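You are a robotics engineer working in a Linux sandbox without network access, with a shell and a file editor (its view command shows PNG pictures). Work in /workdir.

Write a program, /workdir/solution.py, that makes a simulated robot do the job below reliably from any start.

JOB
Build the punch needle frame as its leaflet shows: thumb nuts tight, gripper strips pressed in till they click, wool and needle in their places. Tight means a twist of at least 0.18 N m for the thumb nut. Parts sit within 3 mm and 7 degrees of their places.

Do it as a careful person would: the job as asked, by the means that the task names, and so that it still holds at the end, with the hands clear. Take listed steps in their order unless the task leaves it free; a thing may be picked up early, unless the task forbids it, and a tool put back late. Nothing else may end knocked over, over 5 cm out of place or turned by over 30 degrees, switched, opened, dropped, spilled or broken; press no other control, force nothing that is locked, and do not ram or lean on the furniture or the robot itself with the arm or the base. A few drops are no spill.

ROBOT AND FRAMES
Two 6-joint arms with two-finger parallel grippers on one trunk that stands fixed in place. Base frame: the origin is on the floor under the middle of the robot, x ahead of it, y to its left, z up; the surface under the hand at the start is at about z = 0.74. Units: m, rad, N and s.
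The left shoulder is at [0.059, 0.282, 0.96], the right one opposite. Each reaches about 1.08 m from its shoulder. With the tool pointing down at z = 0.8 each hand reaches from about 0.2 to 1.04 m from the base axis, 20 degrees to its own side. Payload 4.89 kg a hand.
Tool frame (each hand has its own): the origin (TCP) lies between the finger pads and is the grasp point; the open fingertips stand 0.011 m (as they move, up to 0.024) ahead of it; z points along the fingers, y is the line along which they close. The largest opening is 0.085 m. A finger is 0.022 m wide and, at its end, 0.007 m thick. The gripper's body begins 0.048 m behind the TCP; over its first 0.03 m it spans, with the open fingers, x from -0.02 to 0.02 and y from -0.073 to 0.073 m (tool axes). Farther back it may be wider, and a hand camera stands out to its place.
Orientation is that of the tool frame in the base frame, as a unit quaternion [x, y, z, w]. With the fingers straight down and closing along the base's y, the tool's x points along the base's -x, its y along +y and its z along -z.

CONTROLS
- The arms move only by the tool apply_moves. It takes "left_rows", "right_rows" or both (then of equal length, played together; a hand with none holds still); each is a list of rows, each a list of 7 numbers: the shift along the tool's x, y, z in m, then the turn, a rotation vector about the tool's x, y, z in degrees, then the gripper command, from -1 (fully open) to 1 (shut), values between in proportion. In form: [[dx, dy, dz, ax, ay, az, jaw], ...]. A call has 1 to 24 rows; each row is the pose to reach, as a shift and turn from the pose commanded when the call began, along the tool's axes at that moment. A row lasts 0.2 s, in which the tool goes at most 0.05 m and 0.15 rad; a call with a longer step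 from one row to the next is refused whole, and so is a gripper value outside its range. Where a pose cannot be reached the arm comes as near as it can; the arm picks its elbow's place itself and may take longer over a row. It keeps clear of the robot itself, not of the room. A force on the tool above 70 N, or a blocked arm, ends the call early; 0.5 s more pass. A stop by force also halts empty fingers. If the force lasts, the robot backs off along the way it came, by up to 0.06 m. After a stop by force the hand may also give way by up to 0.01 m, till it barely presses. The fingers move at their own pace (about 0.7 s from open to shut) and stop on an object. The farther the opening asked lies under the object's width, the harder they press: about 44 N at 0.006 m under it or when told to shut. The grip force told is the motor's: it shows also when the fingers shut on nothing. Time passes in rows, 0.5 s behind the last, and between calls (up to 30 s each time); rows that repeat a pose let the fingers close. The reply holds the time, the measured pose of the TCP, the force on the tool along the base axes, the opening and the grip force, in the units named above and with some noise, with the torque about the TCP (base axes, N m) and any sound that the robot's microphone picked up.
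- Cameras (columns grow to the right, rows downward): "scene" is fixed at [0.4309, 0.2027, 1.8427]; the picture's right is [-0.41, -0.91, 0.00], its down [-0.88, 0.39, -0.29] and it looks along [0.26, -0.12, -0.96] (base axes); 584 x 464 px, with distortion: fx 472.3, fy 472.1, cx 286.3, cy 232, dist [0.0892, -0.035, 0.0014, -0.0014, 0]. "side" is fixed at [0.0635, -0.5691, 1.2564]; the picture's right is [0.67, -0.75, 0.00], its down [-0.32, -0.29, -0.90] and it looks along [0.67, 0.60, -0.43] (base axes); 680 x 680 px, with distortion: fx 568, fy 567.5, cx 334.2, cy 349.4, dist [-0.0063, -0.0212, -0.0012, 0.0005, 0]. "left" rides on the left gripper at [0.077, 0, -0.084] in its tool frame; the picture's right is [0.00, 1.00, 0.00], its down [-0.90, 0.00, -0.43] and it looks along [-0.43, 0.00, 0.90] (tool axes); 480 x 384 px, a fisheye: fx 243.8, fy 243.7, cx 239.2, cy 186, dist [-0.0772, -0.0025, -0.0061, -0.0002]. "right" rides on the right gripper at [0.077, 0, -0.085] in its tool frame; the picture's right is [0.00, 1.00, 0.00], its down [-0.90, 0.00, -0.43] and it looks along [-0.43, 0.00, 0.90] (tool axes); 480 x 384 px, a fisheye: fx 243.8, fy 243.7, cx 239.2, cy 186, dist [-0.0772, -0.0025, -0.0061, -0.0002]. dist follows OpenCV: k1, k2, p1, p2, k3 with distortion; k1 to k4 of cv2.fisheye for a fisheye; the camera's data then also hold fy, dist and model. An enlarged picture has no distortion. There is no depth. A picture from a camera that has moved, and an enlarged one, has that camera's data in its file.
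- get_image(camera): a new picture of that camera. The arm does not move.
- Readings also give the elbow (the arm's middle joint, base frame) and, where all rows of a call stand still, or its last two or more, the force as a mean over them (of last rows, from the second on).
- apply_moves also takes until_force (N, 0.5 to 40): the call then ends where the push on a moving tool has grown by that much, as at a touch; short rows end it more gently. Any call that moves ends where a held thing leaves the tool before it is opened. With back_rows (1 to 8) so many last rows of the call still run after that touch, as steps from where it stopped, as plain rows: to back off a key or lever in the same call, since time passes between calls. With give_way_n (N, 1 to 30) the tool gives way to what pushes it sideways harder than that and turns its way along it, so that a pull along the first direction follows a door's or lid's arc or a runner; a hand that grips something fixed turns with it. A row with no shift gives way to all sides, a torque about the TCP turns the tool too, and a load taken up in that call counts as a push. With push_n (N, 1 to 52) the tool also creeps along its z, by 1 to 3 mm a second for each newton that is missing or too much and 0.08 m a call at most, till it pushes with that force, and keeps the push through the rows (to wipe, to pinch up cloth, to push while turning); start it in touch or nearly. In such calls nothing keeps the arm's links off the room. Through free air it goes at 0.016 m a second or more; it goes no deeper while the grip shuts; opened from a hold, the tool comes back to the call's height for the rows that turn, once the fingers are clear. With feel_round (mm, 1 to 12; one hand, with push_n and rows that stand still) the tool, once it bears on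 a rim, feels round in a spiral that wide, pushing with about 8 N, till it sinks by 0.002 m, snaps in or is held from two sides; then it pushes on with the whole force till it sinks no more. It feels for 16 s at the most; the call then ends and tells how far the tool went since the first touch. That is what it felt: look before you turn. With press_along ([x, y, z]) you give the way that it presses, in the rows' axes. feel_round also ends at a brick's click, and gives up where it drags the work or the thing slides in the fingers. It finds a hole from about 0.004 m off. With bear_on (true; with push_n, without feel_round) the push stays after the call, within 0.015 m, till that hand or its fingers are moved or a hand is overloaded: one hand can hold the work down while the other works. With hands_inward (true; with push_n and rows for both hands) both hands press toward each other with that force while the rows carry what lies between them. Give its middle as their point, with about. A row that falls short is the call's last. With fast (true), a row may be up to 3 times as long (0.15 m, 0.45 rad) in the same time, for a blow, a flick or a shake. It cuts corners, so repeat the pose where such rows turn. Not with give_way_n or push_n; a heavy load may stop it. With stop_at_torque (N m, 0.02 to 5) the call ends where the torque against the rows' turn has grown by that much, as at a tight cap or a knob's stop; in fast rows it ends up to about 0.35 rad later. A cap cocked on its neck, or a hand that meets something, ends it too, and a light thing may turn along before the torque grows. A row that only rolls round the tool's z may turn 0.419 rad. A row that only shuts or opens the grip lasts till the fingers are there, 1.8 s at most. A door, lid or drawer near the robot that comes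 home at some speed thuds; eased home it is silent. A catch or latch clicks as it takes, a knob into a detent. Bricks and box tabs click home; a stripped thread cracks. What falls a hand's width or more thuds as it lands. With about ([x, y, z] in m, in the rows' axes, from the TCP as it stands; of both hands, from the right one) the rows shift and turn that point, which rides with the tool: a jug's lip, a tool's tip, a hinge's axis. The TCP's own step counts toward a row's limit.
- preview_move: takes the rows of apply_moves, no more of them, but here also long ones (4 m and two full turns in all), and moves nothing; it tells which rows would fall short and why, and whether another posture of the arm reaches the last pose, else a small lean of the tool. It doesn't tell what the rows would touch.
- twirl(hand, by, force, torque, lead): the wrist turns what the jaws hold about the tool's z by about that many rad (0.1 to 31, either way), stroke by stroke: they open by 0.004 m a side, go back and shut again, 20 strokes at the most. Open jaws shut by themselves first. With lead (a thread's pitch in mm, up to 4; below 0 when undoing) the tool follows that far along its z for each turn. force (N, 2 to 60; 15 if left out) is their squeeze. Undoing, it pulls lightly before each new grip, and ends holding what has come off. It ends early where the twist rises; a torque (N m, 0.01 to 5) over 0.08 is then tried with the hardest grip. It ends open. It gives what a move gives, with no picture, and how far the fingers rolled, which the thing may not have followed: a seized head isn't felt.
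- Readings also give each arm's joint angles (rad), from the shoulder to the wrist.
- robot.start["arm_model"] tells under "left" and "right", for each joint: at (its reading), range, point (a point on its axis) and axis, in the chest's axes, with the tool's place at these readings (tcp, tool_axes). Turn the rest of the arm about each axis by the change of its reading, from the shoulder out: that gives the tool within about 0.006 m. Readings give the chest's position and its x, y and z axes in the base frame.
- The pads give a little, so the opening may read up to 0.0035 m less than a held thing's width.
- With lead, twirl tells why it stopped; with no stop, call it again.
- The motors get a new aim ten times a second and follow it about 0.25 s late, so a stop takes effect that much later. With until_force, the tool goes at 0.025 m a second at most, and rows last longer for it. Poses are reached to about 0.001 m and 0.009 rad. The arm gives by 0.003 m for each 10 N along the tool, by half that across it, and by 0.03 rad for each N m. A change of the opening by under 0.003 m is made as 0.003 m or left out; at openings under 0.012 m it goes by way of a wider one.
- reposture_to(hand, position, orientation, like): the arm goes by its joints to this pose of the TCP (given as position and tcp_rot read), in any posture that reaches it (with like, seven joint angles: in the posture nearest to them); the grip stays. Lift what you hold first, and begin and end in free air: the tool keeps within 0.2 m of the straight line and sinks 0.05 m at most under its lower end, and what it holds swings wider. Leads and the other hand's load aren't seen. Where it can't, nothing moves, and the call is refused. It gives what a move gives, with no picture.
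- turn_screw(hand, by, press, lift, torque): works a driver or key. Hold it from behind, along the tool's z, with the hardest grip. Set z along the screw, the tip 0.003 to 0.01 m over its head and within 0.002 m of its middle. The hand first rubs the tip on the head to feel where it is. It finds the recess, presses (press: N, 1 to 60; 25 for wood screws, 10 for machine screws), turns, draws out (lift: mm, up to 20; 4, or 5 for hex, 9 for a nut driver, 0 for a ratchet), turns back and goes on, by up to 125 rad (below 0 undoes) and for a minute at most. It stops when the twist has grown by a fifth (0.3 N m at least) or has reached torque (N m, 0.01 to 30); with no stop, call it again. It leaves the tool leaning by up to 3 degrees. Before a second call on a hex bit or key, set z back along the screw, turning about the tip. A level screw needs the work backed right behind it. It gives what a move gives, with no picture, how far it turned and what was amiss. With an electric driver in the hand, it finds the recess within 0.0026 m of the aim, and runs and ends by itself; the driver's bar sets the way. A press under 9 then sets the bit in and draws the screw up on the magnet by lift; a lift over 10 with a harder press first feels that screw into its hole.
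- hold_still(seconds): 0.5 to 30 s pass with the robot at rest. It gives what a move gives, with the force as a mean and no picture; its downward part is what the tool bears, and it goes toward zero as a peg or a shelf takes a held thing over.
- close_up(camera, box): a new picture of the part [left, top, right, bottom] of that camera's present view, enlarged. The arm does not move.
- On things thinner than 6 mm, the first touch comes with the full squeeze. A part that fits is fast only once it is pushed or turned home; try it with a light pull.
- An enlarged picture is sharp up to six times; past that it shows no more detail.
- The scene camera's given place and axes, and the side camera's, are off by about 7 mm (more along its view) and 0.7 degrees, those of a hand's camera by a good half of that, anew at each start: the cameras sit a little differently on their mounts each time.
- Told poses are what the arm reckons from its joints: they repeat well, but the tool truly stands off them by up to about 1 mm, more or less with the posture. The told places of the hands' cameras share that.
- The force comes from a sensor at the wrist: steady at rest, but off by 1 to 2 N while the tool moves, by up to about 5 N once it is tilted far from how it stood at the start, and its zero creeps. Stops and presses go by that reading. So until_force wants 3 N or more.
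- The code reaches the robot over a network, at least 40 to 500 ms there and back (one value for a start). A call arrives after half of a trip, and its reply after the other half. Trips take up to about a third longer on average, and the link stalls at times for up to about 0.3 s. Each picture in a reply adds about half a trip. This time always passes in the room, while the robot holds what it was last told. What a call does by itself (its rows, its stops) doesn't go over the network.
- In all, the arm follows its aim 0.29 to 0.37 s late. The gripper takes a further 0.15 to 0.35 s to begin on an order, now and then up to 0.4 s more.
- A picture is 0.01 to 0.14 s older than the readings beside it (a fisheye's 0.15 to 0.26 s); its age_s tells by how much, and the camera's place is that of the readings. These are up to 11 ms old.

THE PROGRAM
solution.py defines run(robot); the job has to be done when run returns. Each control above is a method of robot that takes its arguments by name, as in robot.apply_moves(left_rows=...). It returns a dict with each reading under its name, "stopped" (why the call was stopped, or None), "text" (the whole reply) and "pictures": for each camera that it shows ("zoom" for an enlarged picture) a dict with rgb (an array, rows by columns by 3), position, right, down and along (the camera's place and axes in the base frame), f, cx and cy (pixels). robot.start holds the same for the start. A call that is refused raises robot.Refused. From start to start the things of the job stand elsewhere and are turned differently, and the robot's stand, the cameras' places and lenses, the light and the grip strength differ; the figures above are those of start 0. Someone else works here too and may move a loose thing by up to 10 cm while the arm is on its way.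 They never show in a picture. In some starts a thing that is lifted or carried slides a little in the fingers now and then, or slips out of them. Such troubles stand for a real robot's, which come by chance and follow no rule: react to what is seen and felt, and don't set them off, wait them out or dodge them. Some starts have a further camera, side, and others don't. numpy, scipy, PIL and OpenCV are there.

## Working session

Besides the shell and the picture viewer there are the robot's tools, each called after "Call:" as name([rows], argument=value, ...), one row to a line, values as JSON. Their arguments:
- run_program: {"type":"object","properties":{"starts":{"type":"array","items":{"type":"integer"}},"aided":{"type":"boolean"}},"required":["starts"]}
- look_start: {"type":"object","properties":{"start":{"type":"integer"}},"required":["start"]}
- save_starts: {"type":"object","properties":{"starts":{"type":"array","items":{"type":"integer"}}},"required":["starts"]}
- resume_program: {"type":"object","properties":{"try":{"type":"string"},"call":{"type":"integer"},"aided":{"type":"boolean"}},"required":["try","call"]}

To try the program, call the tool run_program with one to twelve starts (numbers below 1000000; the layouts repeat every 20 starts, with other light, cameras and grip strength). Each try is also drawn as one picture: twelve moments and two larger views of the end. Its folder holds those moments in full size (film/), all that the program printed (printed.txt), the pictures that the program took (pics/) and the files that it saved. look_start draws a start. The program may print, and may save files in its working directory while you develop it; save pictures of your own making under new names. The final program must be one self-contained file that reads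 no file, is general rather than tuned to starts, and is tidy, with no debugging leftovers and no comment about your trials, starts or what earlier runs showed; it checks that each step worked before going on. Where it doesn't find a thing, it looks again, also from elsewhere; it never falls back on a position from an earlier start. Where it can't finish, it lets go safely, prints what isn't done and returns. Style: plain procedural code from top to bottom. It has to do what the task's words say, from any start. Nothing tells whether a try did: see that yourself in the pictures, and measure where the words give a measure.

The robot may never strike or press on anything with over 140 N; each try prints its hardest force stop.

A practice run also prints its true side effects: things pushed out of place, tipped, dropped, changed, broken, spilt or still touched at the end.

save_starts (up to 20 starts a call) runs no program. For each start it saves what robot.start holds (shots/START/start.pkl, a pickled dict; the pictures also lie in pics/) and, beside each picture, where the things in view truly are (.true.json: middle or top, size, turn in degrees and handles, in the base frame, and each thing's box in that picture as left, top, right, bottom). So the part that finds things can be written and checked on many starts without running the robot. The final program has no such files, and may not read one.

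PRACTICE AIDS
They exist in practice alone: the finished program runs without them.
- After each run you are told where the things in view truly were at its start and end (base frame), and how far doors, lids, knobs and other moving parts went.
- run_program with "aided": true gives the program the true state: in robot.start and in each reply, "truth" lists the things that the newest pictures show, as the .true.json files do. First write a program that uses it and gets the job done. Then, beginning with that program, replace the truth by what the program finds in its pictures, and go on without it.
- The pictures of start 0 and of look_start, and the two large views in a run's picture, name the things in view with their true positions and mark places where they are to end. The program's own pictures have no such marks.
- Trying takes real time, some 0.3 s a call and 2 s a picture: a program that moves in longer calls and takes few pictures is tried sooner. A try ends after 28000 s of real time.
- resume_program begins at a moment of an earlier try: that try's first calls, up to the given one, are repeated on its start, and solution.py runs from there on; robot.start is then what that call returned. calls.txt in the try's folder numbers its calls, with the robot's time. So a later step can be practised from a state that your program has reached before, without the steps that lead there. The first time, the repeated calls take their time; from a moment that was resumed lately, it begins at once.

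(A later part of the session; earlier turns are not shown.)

```bash
cd /workdir; cat src/p4_job.py
```

```text
# ---------------------------------------------------------------- handling

def close_on(hand, thing, grasp, width):
    """Shuts the fingers on a thing and checks that they hold it."""
    squeeze = 0.0045 if thing["name"] == "wool" else 0.007
    opening = set_jaws(hand, width - squeeze)
    if abs(opening - width) > 0.0038 or readings[hand + "_grip_force"] < 3:
        set_jaws(hand, width + 0.012)
        raise Setback(f"the fingers missed the {thing['name']}")
    thing.update(hand=hand, grip=inv(grasp), width=width, seat=None, stray=False)


def check_grip(hand, thing, in_view=True):
    """Measures how a thing sits in the hand, which it may have slid or swung in. One that need not be
    in view is taken to sit as before, unless it shows."""
    pads = tool[hand] @ pose((0, 0, 0.012))
    before, hull = thing["pose"], put(thing["pose"], thing["kind"]["hull"])
    picture = snap(hand, hull[norm(hull - pads[:3, 3], axis=1) < 0.11], 0.012)
    if not in_view and share_shown(picture, thing) < 0.2:
        return
    starts, fits = [before], []
    if in_view and measure([picture], thing, HELD[:1], pads) < 0.6:
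        starts.append(scan_along(picture, thing, pads))
    for thing["pose"] in starts:
        doubt = 0.06 * len(fits) + 2.5 * apart(thing["pose"], before)[0]
        fits.append((measure([picture], thing, HELD, pads) - doubt, thing["pose"]))
    score, thing["pose"] = max(fits, key=lambda pair: pair[0])
    if score < (0.35 if in_view else 0.55):
        thing["pose"] = before
        if in_view:
            raise Setback(f"the {thing['name']} does not show in the hand")
    thing["grip"] = inv(tool[hand]) @ thing["pose"]


def take_hold(thing, way):
    """Takes a last look, comes down over the thing by feel and grips it."""
    hand, (grasp, width) = way["hand"], way["holds"][0]
    thing["pose"] = thing["origin"] = way["twin"]
    set_jaws(hand, way["opening"])
    travel(hand, viewpoint(hand, middle_of(thing), 0.19 + 0.3 * thing["kind"]["size"], thing["pose"] @ grasp))
    leeway = (0.003, 0.003, 0.0007, 0.002, 0.002, 0.02 if thing["kind"]["folds"] < 5 else 1e-4)
    try:
        if settle([picture_of(hand, thing)], thing, leeway, (0.003, 0.003, 0, 0, 0, 0), 4) < GOOD:
            raise Setback(f"the {thing['name']} has been moved")
        above = shifted(thing["pose"] @ grasp, 0.045 * UP)
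        travel(hand, above)
        trim(hand, above)
        if feel(hand, -0.045 * UP) > 0.002:
            raise Setback(f"the fingers met something on their way to the {thing['name']}")
        close_on(hand, thing, grasp, width)
    except Setback:
        lose(thing)
        raise


def drag(hand, on_top, shift, force):
    """Slides what lies under the shut fingertips at that pose."""
    set_jaws(hand, 0)
    travel(hand, shifted(on_top, 0.03 * UP))
    trim(hand, shifted(on_top, 0.03 * UP))
    touched = 0.001 < feel(hand, -0.04 * UP, 4) < 0.014
    if touched:
        press(hand, force, 4.6, shift)
    follow(hand, slide(aim[hand], shifted(aim[hand], 0.03 * UP), 0.01))
    if not touched:
        raise Setback("the fingertips did not find what they were to slide")


def make_room(thing):
    """Slides a thing to where the fingers can get around it, or else a tray away from it."""
    if thing["stray"] and thing["quality"] < CLEAR and thing["trouble"] < 2:
        raise Setback(f"what looks like a {thing['name']} cannot be taken")
    way = plan_slide(thing)
    if way:
        drag(*way, 7)
        return move(thing, shifted(thing["pose"], way[2]))
    for holder in named("wide tray", "narrow tray"):
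        way = plan_room(thing, holder)
        if way:
            holder["trouble"] += 1
            drag(*way, 22)
            return check_trays()
    raise Setback(f"there is no way to take the {thing['name']}")


def trim(hand, target, about=None):
    """Takes out most of what the arm has missed of a target pose, caring most for the point about."""
    about = target[:3, 3] if about is None else about
    for turning in (True, False):
        turn = turn_of(target @ inv(tool[hand]))
        turn *= turning * np.interp(norm(turn), (0.004, 0.0041, 0.008, 0.02), (0, 0.4, 0.4, 0.9))
        missed = about - put(tool[hand] @ inv(target), about)
        if norm(missed) > 0.0004 or turn.any():
            missed *= np.interp(norm(missed), (0.0006, 0.0015), (0.6, 1))
            follow(hand, [shifted(turned(aim[hand], turn, about), missed)])


def let_go(hand, opening, away):
    """Opens the fingers and moves the hand away."""
    thing = held_by(hand)
    if thing:
        thing["hand"] = None
    set_jaws(hand, opening)
    follow(hand, slide(aim[hand], shifted(aim[hand], away), 0.012))


def pass_over(giver, thing, grasp, width):
    """Passes a thing to the other hand, which takes it with that grasp."""
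    taker, first, first_width = OTHER[giver], inv(thing["grip"]), thing["width"]
    T = meeting(giver, thing, first, grasp)
    if T is None:
        raise Setback("the hands cannot meet")
    travel(giver, T @ first)
    check_grip(giver, thing)
    set_jaws(taker, width + 0.012)
    target = thing["pose"] @ grasp
    travel(taker, target @ pose((0, 0, -0.06)), alone=False)
    trim(taker, target @ pose((0, 0, -0.06)))
    try:
        if feel(taker, 0.06 * target[:3, 2]) > 0.002:
            raise Setback("the hands met too early")
        close_on(taker, thing, grasp, width)
    except Setback:
        follow(taker, slide(aim[taker], aim[taker] @ pose((0, 0, -0.06)), 0.012))
        raise
    let_go(giver, first_width + 0.012, -0.06 * aim[giver][:3, 2])
    park(giver)
    check_grip(taker, thing)


def check_base(hand, pictures):
    """Measures the base anew; if it is not where it was, looks for it from farther off."""
    base = named("base")[0]
    before = base["pose"] = flat(*base["pose"][:2, 3], TABLE + 0.024, turn_of(base["pose"])[2])
    if settle(pictures, base, (0.002, 0.002, 0.0007, 0.001, 0.001, 0.01), (0.004, 0.004, 0, 0, 0, 0.02), 2) > GOOD:
        return True
    move(base, before)
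    relocate(look(hand, before[:3, 3], 0.45, 0.28), base)
    return False


HOSTS = {"nut": "leg", "wool": "spindle", "long strip": "long rail", "short strip": "short rail"}
ANCHORS = {"leg": [(0, 0, 0.126)], "spindle": [(0, 0, 0.085)],
           "long rail": [(-0.07, 0, 0.02), (0.07, 0, 0.02)], "short rail": [(-0.04, 0, 0.02), (0.04, 0, 0.02)]}


def hosts_of(name, ideal):
    """The mounted parts that a part at this place of the base goes onto."""
    return [t for t in named(HOSTS.get(name)) if t["seat"] is not None
            and (np.abs((inv(ideal) @ t["ideal"])[:2, 3]) < [KINDS[name]["size"] / 2, 0.015]).all()]


def goal_of(name, ideal):
    """Where a part is to be set down: over its place on the base, following the parts that it goes onto."""
    hosts = hosts_of(name, ideal)
    if hosts:
        planned, found = (np.vstack([put(t[key], ANCHORS[t["name"]]) for t in hosts]) for key in ("ideal", "seat"))
        (ax, ay, _), (bx, by, _) = planned[-1] - planned[0], found[-1] - found[0]
        turn = np.arctan2(ax * by - ay * bx, ax * bx + ay * by) * UP
        ideal = shifted(turned(ideal, turn, planned.mean(0)), (found - planned).mean(0) * [1, 1, 0])
    return shifted(named("base")[0]["pose"] @ ideal, PROUD.get(name, 0) * UP)


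def check_host(hand, host):
    """Measures a mounted part that another is to go onto; of a leg, the tip of its stud. False if it is not clear."""
    seen = dict(host, kind=KINDS["stud"]) if host["name"] == "leg" else dict(host)
    picture = picture_of(hand, seen, 0.01 if host["name"] == "leg" else 0.02)
    forget(host)
    if host["name"] == "leg":
        score = settle([picture], seen, SWAYING, (0.002, 0.002, 0, 0, 0, 0), 30, enough=0.9)
    else:
        score = refit([picture], seen, (0.0005, 0.0005, 0.0002, 0.003, 0.003, 0.005), 0.0015)
    things.append(host)
    if score > GOOD:
        host.update(pose=seen["pose"], seat=inv(named("base")[0]["pose"]) @ seen["pose"])
    return score > CLEAR


def take_aim(hand, thing, ideal):
    """From above a place on the base: measures the held thing, the base and the parts there.
    False if the hand had to go away to find the base."""
    check_grip(hand, thing)
    picture = snap(hand, put(named("base")[0]["pose"] @ ideal, grid((-0.14, 0.14), (-0.14, 0.14), [0])), 0)
    if not check_base(hand, [picture]):
        return False
    for host in hosts_of(thing["name"], ideal):
        if not check_host(hand, host) and thing["name"] == "nut":
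            out_of_the_way = shifted(aim[hand], -0.025 * unit(aim[hand][:3, 0] * [1, 1, 0]))
            if posture(hand, out_of_the_way[None])[0] > 0:
                travel(hand, out_of_the_way)
                check_host(hand, host)
    return True


def still_to_go(thing, goal):
    """How far a thing is above the goal, where it is most so."""
    return (put(thing["pose"], thing["kind"]["hull"]) - put(goal, thing["kind"]["hull"]))[:, 2].max()


def work_in(hand, thing, goal):
    """Feels round for the hole under a light push, and pushes on, as long as that gains ground
    and the thing does not swing away in the fingers."""
    before = np.inf
    while not clicked(thing):
        check_grip(hand, thing, in_view=False)
        if not 0.0025 < still_to_go(thing, goal) < before - 0.002 or apart(thing["pose"], goal)[1] > 0.2:
            break
        before = still_to_go(thing, goal)
        press(hand, 10, 1, feel_round=3)
        feel(hand, -max(still_to_go(thing, goal) + 0.004, 0.001) * UP)


def tap_on(hand, nut, goal, spread):
    """Taps a nut on the tip of its stud, each time where it is likeliest to fit, until it slips on to the thread.
    The heights at which it touches tell how far it was misjudged along the line of sight."""
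    sight, first = middle_of(nut) - (tool[hand] @ LENS)[:3, 3], (nut["pose"] - goal)[2, 3]
    sight = sight / sight[2]
    likeliest = np.clip(sight * (first - 0.0075), -0.002, 0.002) * [1, 1, 0]
    spots = grid(*[np.arange(-25, 26) * 0.0002] * 2, [0])
    odds = np.exp(-0.5 * (norm(spots - likeliest, axis=1) / spread) ** 2)
    for _ in range(16):
        *missed, height = (nut["pose"] - goal)[:3, 3]
        if height < max(0.0025, first - 0.0055):
            nut["pose"] = shifted(nut["pose"], sight * (0.0005 - height))
            nut["grip"] = inv(tool[hand]) @ nut["pose"]
            return
        odds *= 1 - 0.9 * np.exp(-0.5 * (norm(spots[:, :2] - missed, axis=1) / 0.0006) ** 2)
        lifted = shifted(aim[hand], 0.0025 * UP)
        follow(hand, [lifted, shifted(lifted, spots[odds.argmax()] - [*missed, 0])])
        feel(hand, -(height + 0.008) * UP)


def lower(hand, thing, goal, depth):
    """Lowers a held thing into or onto the goal by feel. Returns the opening to let go with,
    and whether the thing was felt to go all the way."""
    ideal = inv(named("base")[0]["pose"]) @ goal if thing["ideal"] is None else thing["ideal"]
    onto_stud = thing["name"] == "nut" and depth == DEPTHS["nut"]
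    for attempt, aside in enumerate((0, 0) if onto_stud else (0, 0.002, -0.002, 0.004, -0.004), 1):
        as_held = [np.array([inv(thing["grip"])]), [thing["width"]], None]
        costs, choices = rate_grasps(hand, thing, goal, hover(depth), as_held)
        if costs[0] == np.inf:
            raise Setback(f"the {thing['name']} cannot be put there as it is held")
        goal, opening = choices[0]
        ideal = min(twins(thing, ideal), key=lambda T: apart(named("base")[0]["pose"] @ T, goal)[1])
        travel(hand, shifted(goal, hover(depth) * UP) @ inv(thing["grip"]))
        if floor_at(goal[None, :3, 3])[0] > TABLE + 0.02:
            found = take_aim(hand, thing, ideal)
            goal = goal_of(thing["name"], ideal)
            if not found:
                continue
        entry = shifted(goal, (depth + 0.004) * UP + aside * unit(aim[hand][:3, 0] * [1, 1, 0])) @ inv(thing["grip"])
        follow(hand, slide(aim[hand], entry, 0.008))
        trim(hand, entry, goal[:3, 3])
        feel(hand, -(depth + 0.01) * UP)
        if onto_stud:
            tap_on(hand, thing, goal, 0.0012 * attempt)
        else:
            work_in(hand, thing, goal)
        left = still_to_go(thing, goal)
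        if clicked(thing) or left < depth / 2 or not rise(hand, depth + 0.012 - (thing["pose"] - goal)[2, 3]):
            return opening, abs(left) < 0.0025
    raise Setback(f"the {thing['name']} does not go in")


def misplacement(thing, ideal):
    """How far a thing is from its place on the base: at its middle, in height at its ends, and in angle."""
    place, kind = named("base")[0]["pose"] @ ideal, thing["kind"]
    place = min(twins(thing, place), key=lambda T: apart(thing["pose"], T)[1])
    askew = apart(thing["pose"], place)[1] if kind["folds"] < 5 else np.arccos(np.clip(thing["pose"][2, 2], -1, 1))
    height = np.abs(put(thing["pose"], kind["hull"]) - put(place, kind["hull"]))[:, 2].max()
    return norm((middle_of(thing) - put(place, kind["middle"]))[:2]), height, askew


def confirm(hand, thing, felt):
    """Looks whether a part that was let go sits in its place; more sharply unless it was felt to."""
    pictures = two_views(hand, thing, 0.07)
    if not check_base(hand, pictures):
        raise Setback("the base did not show where it was")
    thing["pose"] = shifted(goal_of(thing["name"], thing["ideal"]), -PROUD.get(thing["name"], 0) * UP)
    score = measure(pictures, thing, LYING[:1 if felt else None])
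    off, high, askew = misplacement(thing, thing["ideal"])
    if score < GOOD or off > 0.0045 or high > 0.0026 or askew > 0.1:
        raise Setback(f"the {thing['name']} does not sit in its place")


def count_in(thing):
    """Counts a part as mounted; a rail keeps the place that it was seen to have."""
    base, ideal = named("base")[0], thing["ideal"]
    seen = inv(base["pose"]) @ thing["pose"]
    thing["seat"] = flat(*seen[:2, 3], ideal[2, 3], turn_of(seen)[2]) if "rail" in thing["name"] else ideal
    move(base, base["pose"])


def carry(thing, way):
    """Carries a thing as planned and lowers it; returns the hand that holds it, and what lower returns."""
    take_hold(thing, way)
    if not rise(way["hand"], 0.05):
        let_go(way["hand"], way["opening"], 0.04 * UP)
        raise Setback(f"the {thing['name']} is stuck")
    check_grip(way["hand"], thing)
    for grasp, width in way["holds"][1:]:
        pass_over(thing["hand"], thing, grasp, width)
    return thing["hand"], *lower(thing["hand"], thing, way["goal"], way["depth"])


def set_down(hand, thing):
    """Puts a held thing back, or on a free place; failing that, sets it down just as it is held,
    where a tray or the base is clearest."""
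    thing["ideal"], places = None, [(thing["origin"], max(DEPTHS[thing["name"]], SETTING_DOWN))]
    for rest in [None, *steady_rests(thing)[1:]]:
        places += itertools.islice(resting_places(thing, rest), 8)
    for place, depth in places:
        with suppress(Setback):
            if held_by(hand):
                return let_go(hand, lower(hand, thing, place, depth)[0], 0.04 * UP)
    spots = grid(np.arange(0.3, 1, 0.03), np.arange(-0.7, 0.7, 0.03), [TABLE])
    spots = spots[floor_at(spots) > TABLE]
    for spot_below in spots[np.argsort(top_at(spots, 0.03 + thing["kind"]["size"] / 2))]:
        lowest = put(thing["pose"], thing["kind"]["hull"])[:, 2].min()
        above = shifted(aim[hand], spot_below + 0.12 * UP - [*middle_of(thing)[:2], lowest])
        with suppress(Setback):
            if held_by(hand) and posture(hand, np.array([above, shifted(above, -0.12 * UP)]))[0].min() > 0.01:
                travel(hand, above)
                feel(hand, -0.125 * UP)
                lose(thing)
                let_go(hand, thing["width"] + 0.012, 0.03 * UP)


def regroup():
    """After a setback: lifts the hands, sees whether the base or a tray has moved, and empties the hands."""
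    for hand in HANDS:
        with suppress(Setback):
            if tool[hand][2, 3] < 0.89:
                rise(hand, 0.91 - tool[hand][2, 3])
    with suppress(Setback):
        hand = "right" if held_by("left") else "left"
        check_base(hand, [look(hand, named("base")[0]["pose"][:3, 3], 0.42, 0.22)])
    check_trays()
    for hand in HANDS:
        if held_by(hand):
            with suppress(Setback):
                set_down(hand, held_by(hand))


PITCH = 0.001
FLAT = np.pi / 6  # from one flat of a nut to the next
TWIST = 0.3  # N m; a nut counts as tight from 0.18 on


def swing(hand, nut, to_sink):
    """How far back and how far on (clockwise from above) the hand can swing about a nut's axis."""
    packed, balls = obstacles(nut), gripper_balls(nut["width"] + 0.008)
    ends = []
    for way in (-1, 1):
        angles = way * np.arange(37) * np.pi / 36
        poses = np.array([shifted(turned(aim[hand], -a * UP, middle_of(nut)), -to_sink * UP) for a in angles])
        spare, roll, _, joints = posture(hand, poses)
        free = (spare > 0) & (np.abs(np.diff(roll, prepend=roll[0])) < 1) & (arm_clearance(packed, joints) > 0.01)
        free &= [clearance(packed, T, balls, 0.001) > 0 for T in poses]
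        ends.append(angles[max(np.argmin(np.r_[free, False]) - 1, 0)])
    return ends


def load_on(hand, point):
    """The upward force on a hand, and the torque about the upright through a point."""
    force, torque = readings[hand + "_contact_force"], readings[hand + "_wrist_torque"]
    return np.array([force[2], torque[2] + np.cross(tool[hand][:3, 3] - point, force)[2]])


def tighten(hand, nut):
    """Turns a held nut down its stud stroke by stroke, at last step by step until the twist is well over what is asked.
    The hand follows the nut down, but keeps its fingertips off the rail, where they would rub."""
    start, axis, seat = aim[hand], middle_of(nut), named("base")[0]["pose"] @ nut["ideal"]
    fingertips = put(start, gripper_balls(nut["width"])[:, :3])[:, 2].min() - 0.0008
    to_sink = min(max(nut["pose"][2, 3], seat[2, 3]), fingertips - 0.003) - seat[2, 3]
    back, on = swing(hand, nut, to_sink)
    nut["hand"], angle, turns, snug = None, 0.0, 0.0, False

    def at(a):
        return shifted(turned(start, -a * UP, axis), -min(turns * PITCH, to_sink) * UP)

    while turns < 12 and on - back > FLAT:
        flats = int((angle - max(back, min(on, np.pi / 2) - np.pi)) / FLAT + 1e-6)
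        jaws[hand] = nut["width"] + 0.008
        follow(hand, [aim[hand]] + [at(a) for a in np.linspace(angle, angle - flats * FLAT, 4 * flats + 1)])
        angle, idle = angle - flats * FLAT, load_on(hand, axis)
        jaws[hand] = nut["width"] - 0.007
        if snug:
            for angle in np.arange(angle, min(on, angle + 1), 0.07):
                follow(hand, [at(angle)])
                push, twist = load_on(hand, axis) - idle
                if twist > TWIST and push < 8 and holds(hand, nut):
                    nut["pose"] = shifted(nut["pose"], -to_sink * UP)
                    return
            turns, snug = turns + 0.15, False
            continue
        end = min(on, angle + np.pi)
        poses = [aim[hand]] + [at(a) for a in np.linspace(angle, end, int((end - angle) / 0.144) + 2)[1:]]
        stopped = steer(hand, poses, stop_at_torque=0.14)
        aim[hand], snug = tool[hand] if stopped else poses[-1], bool(stopped)
        swung = (1 - turn_of(aim[hand] @ inv(at(angle)))[2]) % (2 * np.pi) - 1
        angle, turns = angle + swung, turns + max(swung / (2 * np.pi), 0.1)
        if not holds(hand, nut) or stopped and "torque" not in stopped:
            break
    let_go(hand, nut["width"] + 0.012, 0.04 * UP)
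    raise Setback("the nut does not draw tight")


def click_in(strip):
    """Presses on a strip with the shut fingers, harder and harder, until it is heard to click."""
    for along in (0, 0.3, -0.3):
        way = not clicked(strip) and finger_on(strip, alongs=[along], asides=[0])
        if not way:
            continue
        hand, above = way[0], shifted(way[1], 0.022 * UP)
        set_jaws(hand, 0)
        travel(hand, above)
        trim(hand, above)
        sits = abs(feel(hand, -0.026 * UP) - 0.0055) < 0.0035
        for force in (22, 36, 50):
            if sits and not clicked(strip):
                press(hand, force, 2)
        follow(hand, slide(aim[hand], shifted(aim[hand], 0.03 * UP), 0.01))
        if not sits:
            break
    if not clicked(strip):
        raise Setback(f"the {strip['name']} does not click in")


# ---------------------------------------------------------------- the job

# The leaflet's steps, each with its parts and their poses on the base; within a step the order is free.
STEPS = [[("spindle", flat(0.135, 0.06, -0.019))] + [("leg", flat(x, y, -0.018)) for x, y in np.array(CORNERS) / 1000],
         [("long rail", flat(-0.032, y, 0.0745)) for y in (0.085, -0.085)],
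         [("short rail", flat(x, 0, 0.0745, np.pi / 2)) for x in (0.083, -0.147)],
         [("nut", flat(x, y, 0.0945)) for x, y in np.array(CORNERS) / 1000],
         [("long strip", flat(-0.032, y, 0.0885)) for y in (0.085, -0.085)]
         + [("short strip", flat(x, 0, 0.0885, np.pi / 2)) for x in (-0.147, 0.083)]
         + [("wool", flat(0.135, 0.06, 0)), ("needle", flat(0.135, -0.06, -0.014))]]
TRIES = 10


def find_again(part, goal):
    """Looks for a lost part where it came from or was to go, if it was lost there, and else nearby."""
    for T in (part["origin"], goal):
        if part["hand"] and norm((T - part["pose"])[:2, 3]) < 0.02 and examine(add(part["name"], T)):
            return things[-1]
    return hunt(part["name"], middle_of(part), False)


def choose(name, goal):
    """Finds and measures a loose part for the goal: one that was lost or is under way, else the nearest
    that gave least trouble."""
    def rank(thing):
        distance = norm(middle_of(thing)[:2] - goal[:2, 3])
        return distance > 0.01, thing["trouble"], distance

    while lost:
        part = lost.pop()
        found = find_again(part, goal)
        if found and part["stray"] and norm(middle_of(found) - middle_of(part)) < 0.01:
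            found["trouble"] = part["trouble"]
        elif found and found["name"] == name:
            return found
    for thing in sorted([t for t in named(name) if t["seat"] is None], key=rank):
        thing["trouble"] += 1
        in_doubt = thing["stray"] and thing["trouble"] == 2
        found = in_doubt and hunt(name, middle_of(thing), True) or examine(thing)
        if not found:
            check_trays()
            found = hunt(name, middle_of(thing), False)
        if found:
            return found
    found = hunt(name, goal[:3, 3], True) or examine(add(name, goal))
    if not found:
        raise NotFound(f"no {name} was found")
    return found


def bring_nearer(thing, way):
    """Takes a thing that cannot go straight to its place to a resting place, or else slides it."""
    thing["ideal"] = None
    if way:
        hand, opening, _ = carry(thing, way)
        let_go(hand, opening, 0.04 * UP)
    else:
        make_room(thing)
    thing.update(trouble=-1, stray=False)


def advance(name, ideal):
    """Brings one such part a step nearer to its place on the base; True once it is there."""
    goal = goal_of(name, ideal)
    thing = choose(name, goal)
    off, high, askew = misplacement(thing, ideal)
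    hand, opening, felt, thing["ideal"] = nearer_hand(goal[:3, 3]), None, False, ideal
    if (off > 0.004 or high > PROUD.get(name, 0) + 0.002 or askew > 0.1) and not (clicked(thing) and off < 0.01):
        way = plan(thing, goal)
        if not way or way["goal"] is not goal:
            bring_nearer(thing, way)
            return False
        hand, opening, felt = carry(thing, way)
    elif name == "nut":
        here = station(thing, thing["pose"], 0)
        way = route(thing, here, here)
        if not way:
            raise Setback("there is no way to turn the nut")
        take_hold(thing, way)
        hand, opening = way["hand"], way["opening"]
    if name == "nut":
        tighten(hand, thing)
    if opening:
        let_go(hand, opening, (0.07 if name == "wool" else 0.04) * UP)
    thing["ideal"] = min(twins(thing, ideal), key=lambda T: apart(named("base")[0]["pose"] @ T, thing["pose"])[1])
    if "strip" in name:
        click_in(thing)
    else:
        confirm(hand, thing, felt)
    count_in(thing)
    return True


def missing(parts):
    """Those of the parts that are not mounted yet."""
    return [(name, ideal) for name, ideal in parts
            if not any(t["seat"] is not None and apart(t["ideal"], ideal)[0] < 0.003 for t in named(name))]


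def do_step(parts):
    """Mounts the parts of a step, coming back later to one that gives trouble."""
    queue = [(name, ideal, 1) for name, ideal in missing(parts)]
    while queue:
        name, ideal, tries = queue.pop(0)
        try:
            if advance(name, ideal):
                link["overview"] = overview()
                continue
            turn = 0
        except (Setback, ValueError) as setback:
            print(f"Setback: {setback}.")
            regroup()
            tries += 2 * isinstance(setback, NotFound)
            turn = len(queue) if tries > 2 else 0
        if tries < TRIES:
            queue.insert(turn, (name, ideal, tries + 1))


def prepare(robot):
    """Clears the view, and finds the base, the trays and the parts."""
    link.update(robot=robot, cameras=robot.start["pictures"])
    note(robot.start)
    for hand in HANDS:
        aim[hand], jaws[hand] = tool[hand], readings[hand + "_opening"]
    for hand in HANDS:
        park(hand)
        set_jaws(hand, 0.02)
    base = find_base()
    with suppress(Setback):
        find_leaflet(base)
    survey(base)
    link["overview"] = overview()


def run(robot):
    """Builds the frame step by step, and tells what is left undone."""
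    try:
        prepare(robot)
        for parts in STEPS:
            do_step(parts)
            if missing(parts):
                break
    except Setback as setback:
        print(f"Giving up: {setback}.")
    for hand in HANDS:
        with suppress(Setback):
            park(hand)
    left = [name for parts in STEPS for name, _ in missing(parts)]
    print("Not mounted: " + ", ".join(left) + "." if left else "The frame is built.")
```

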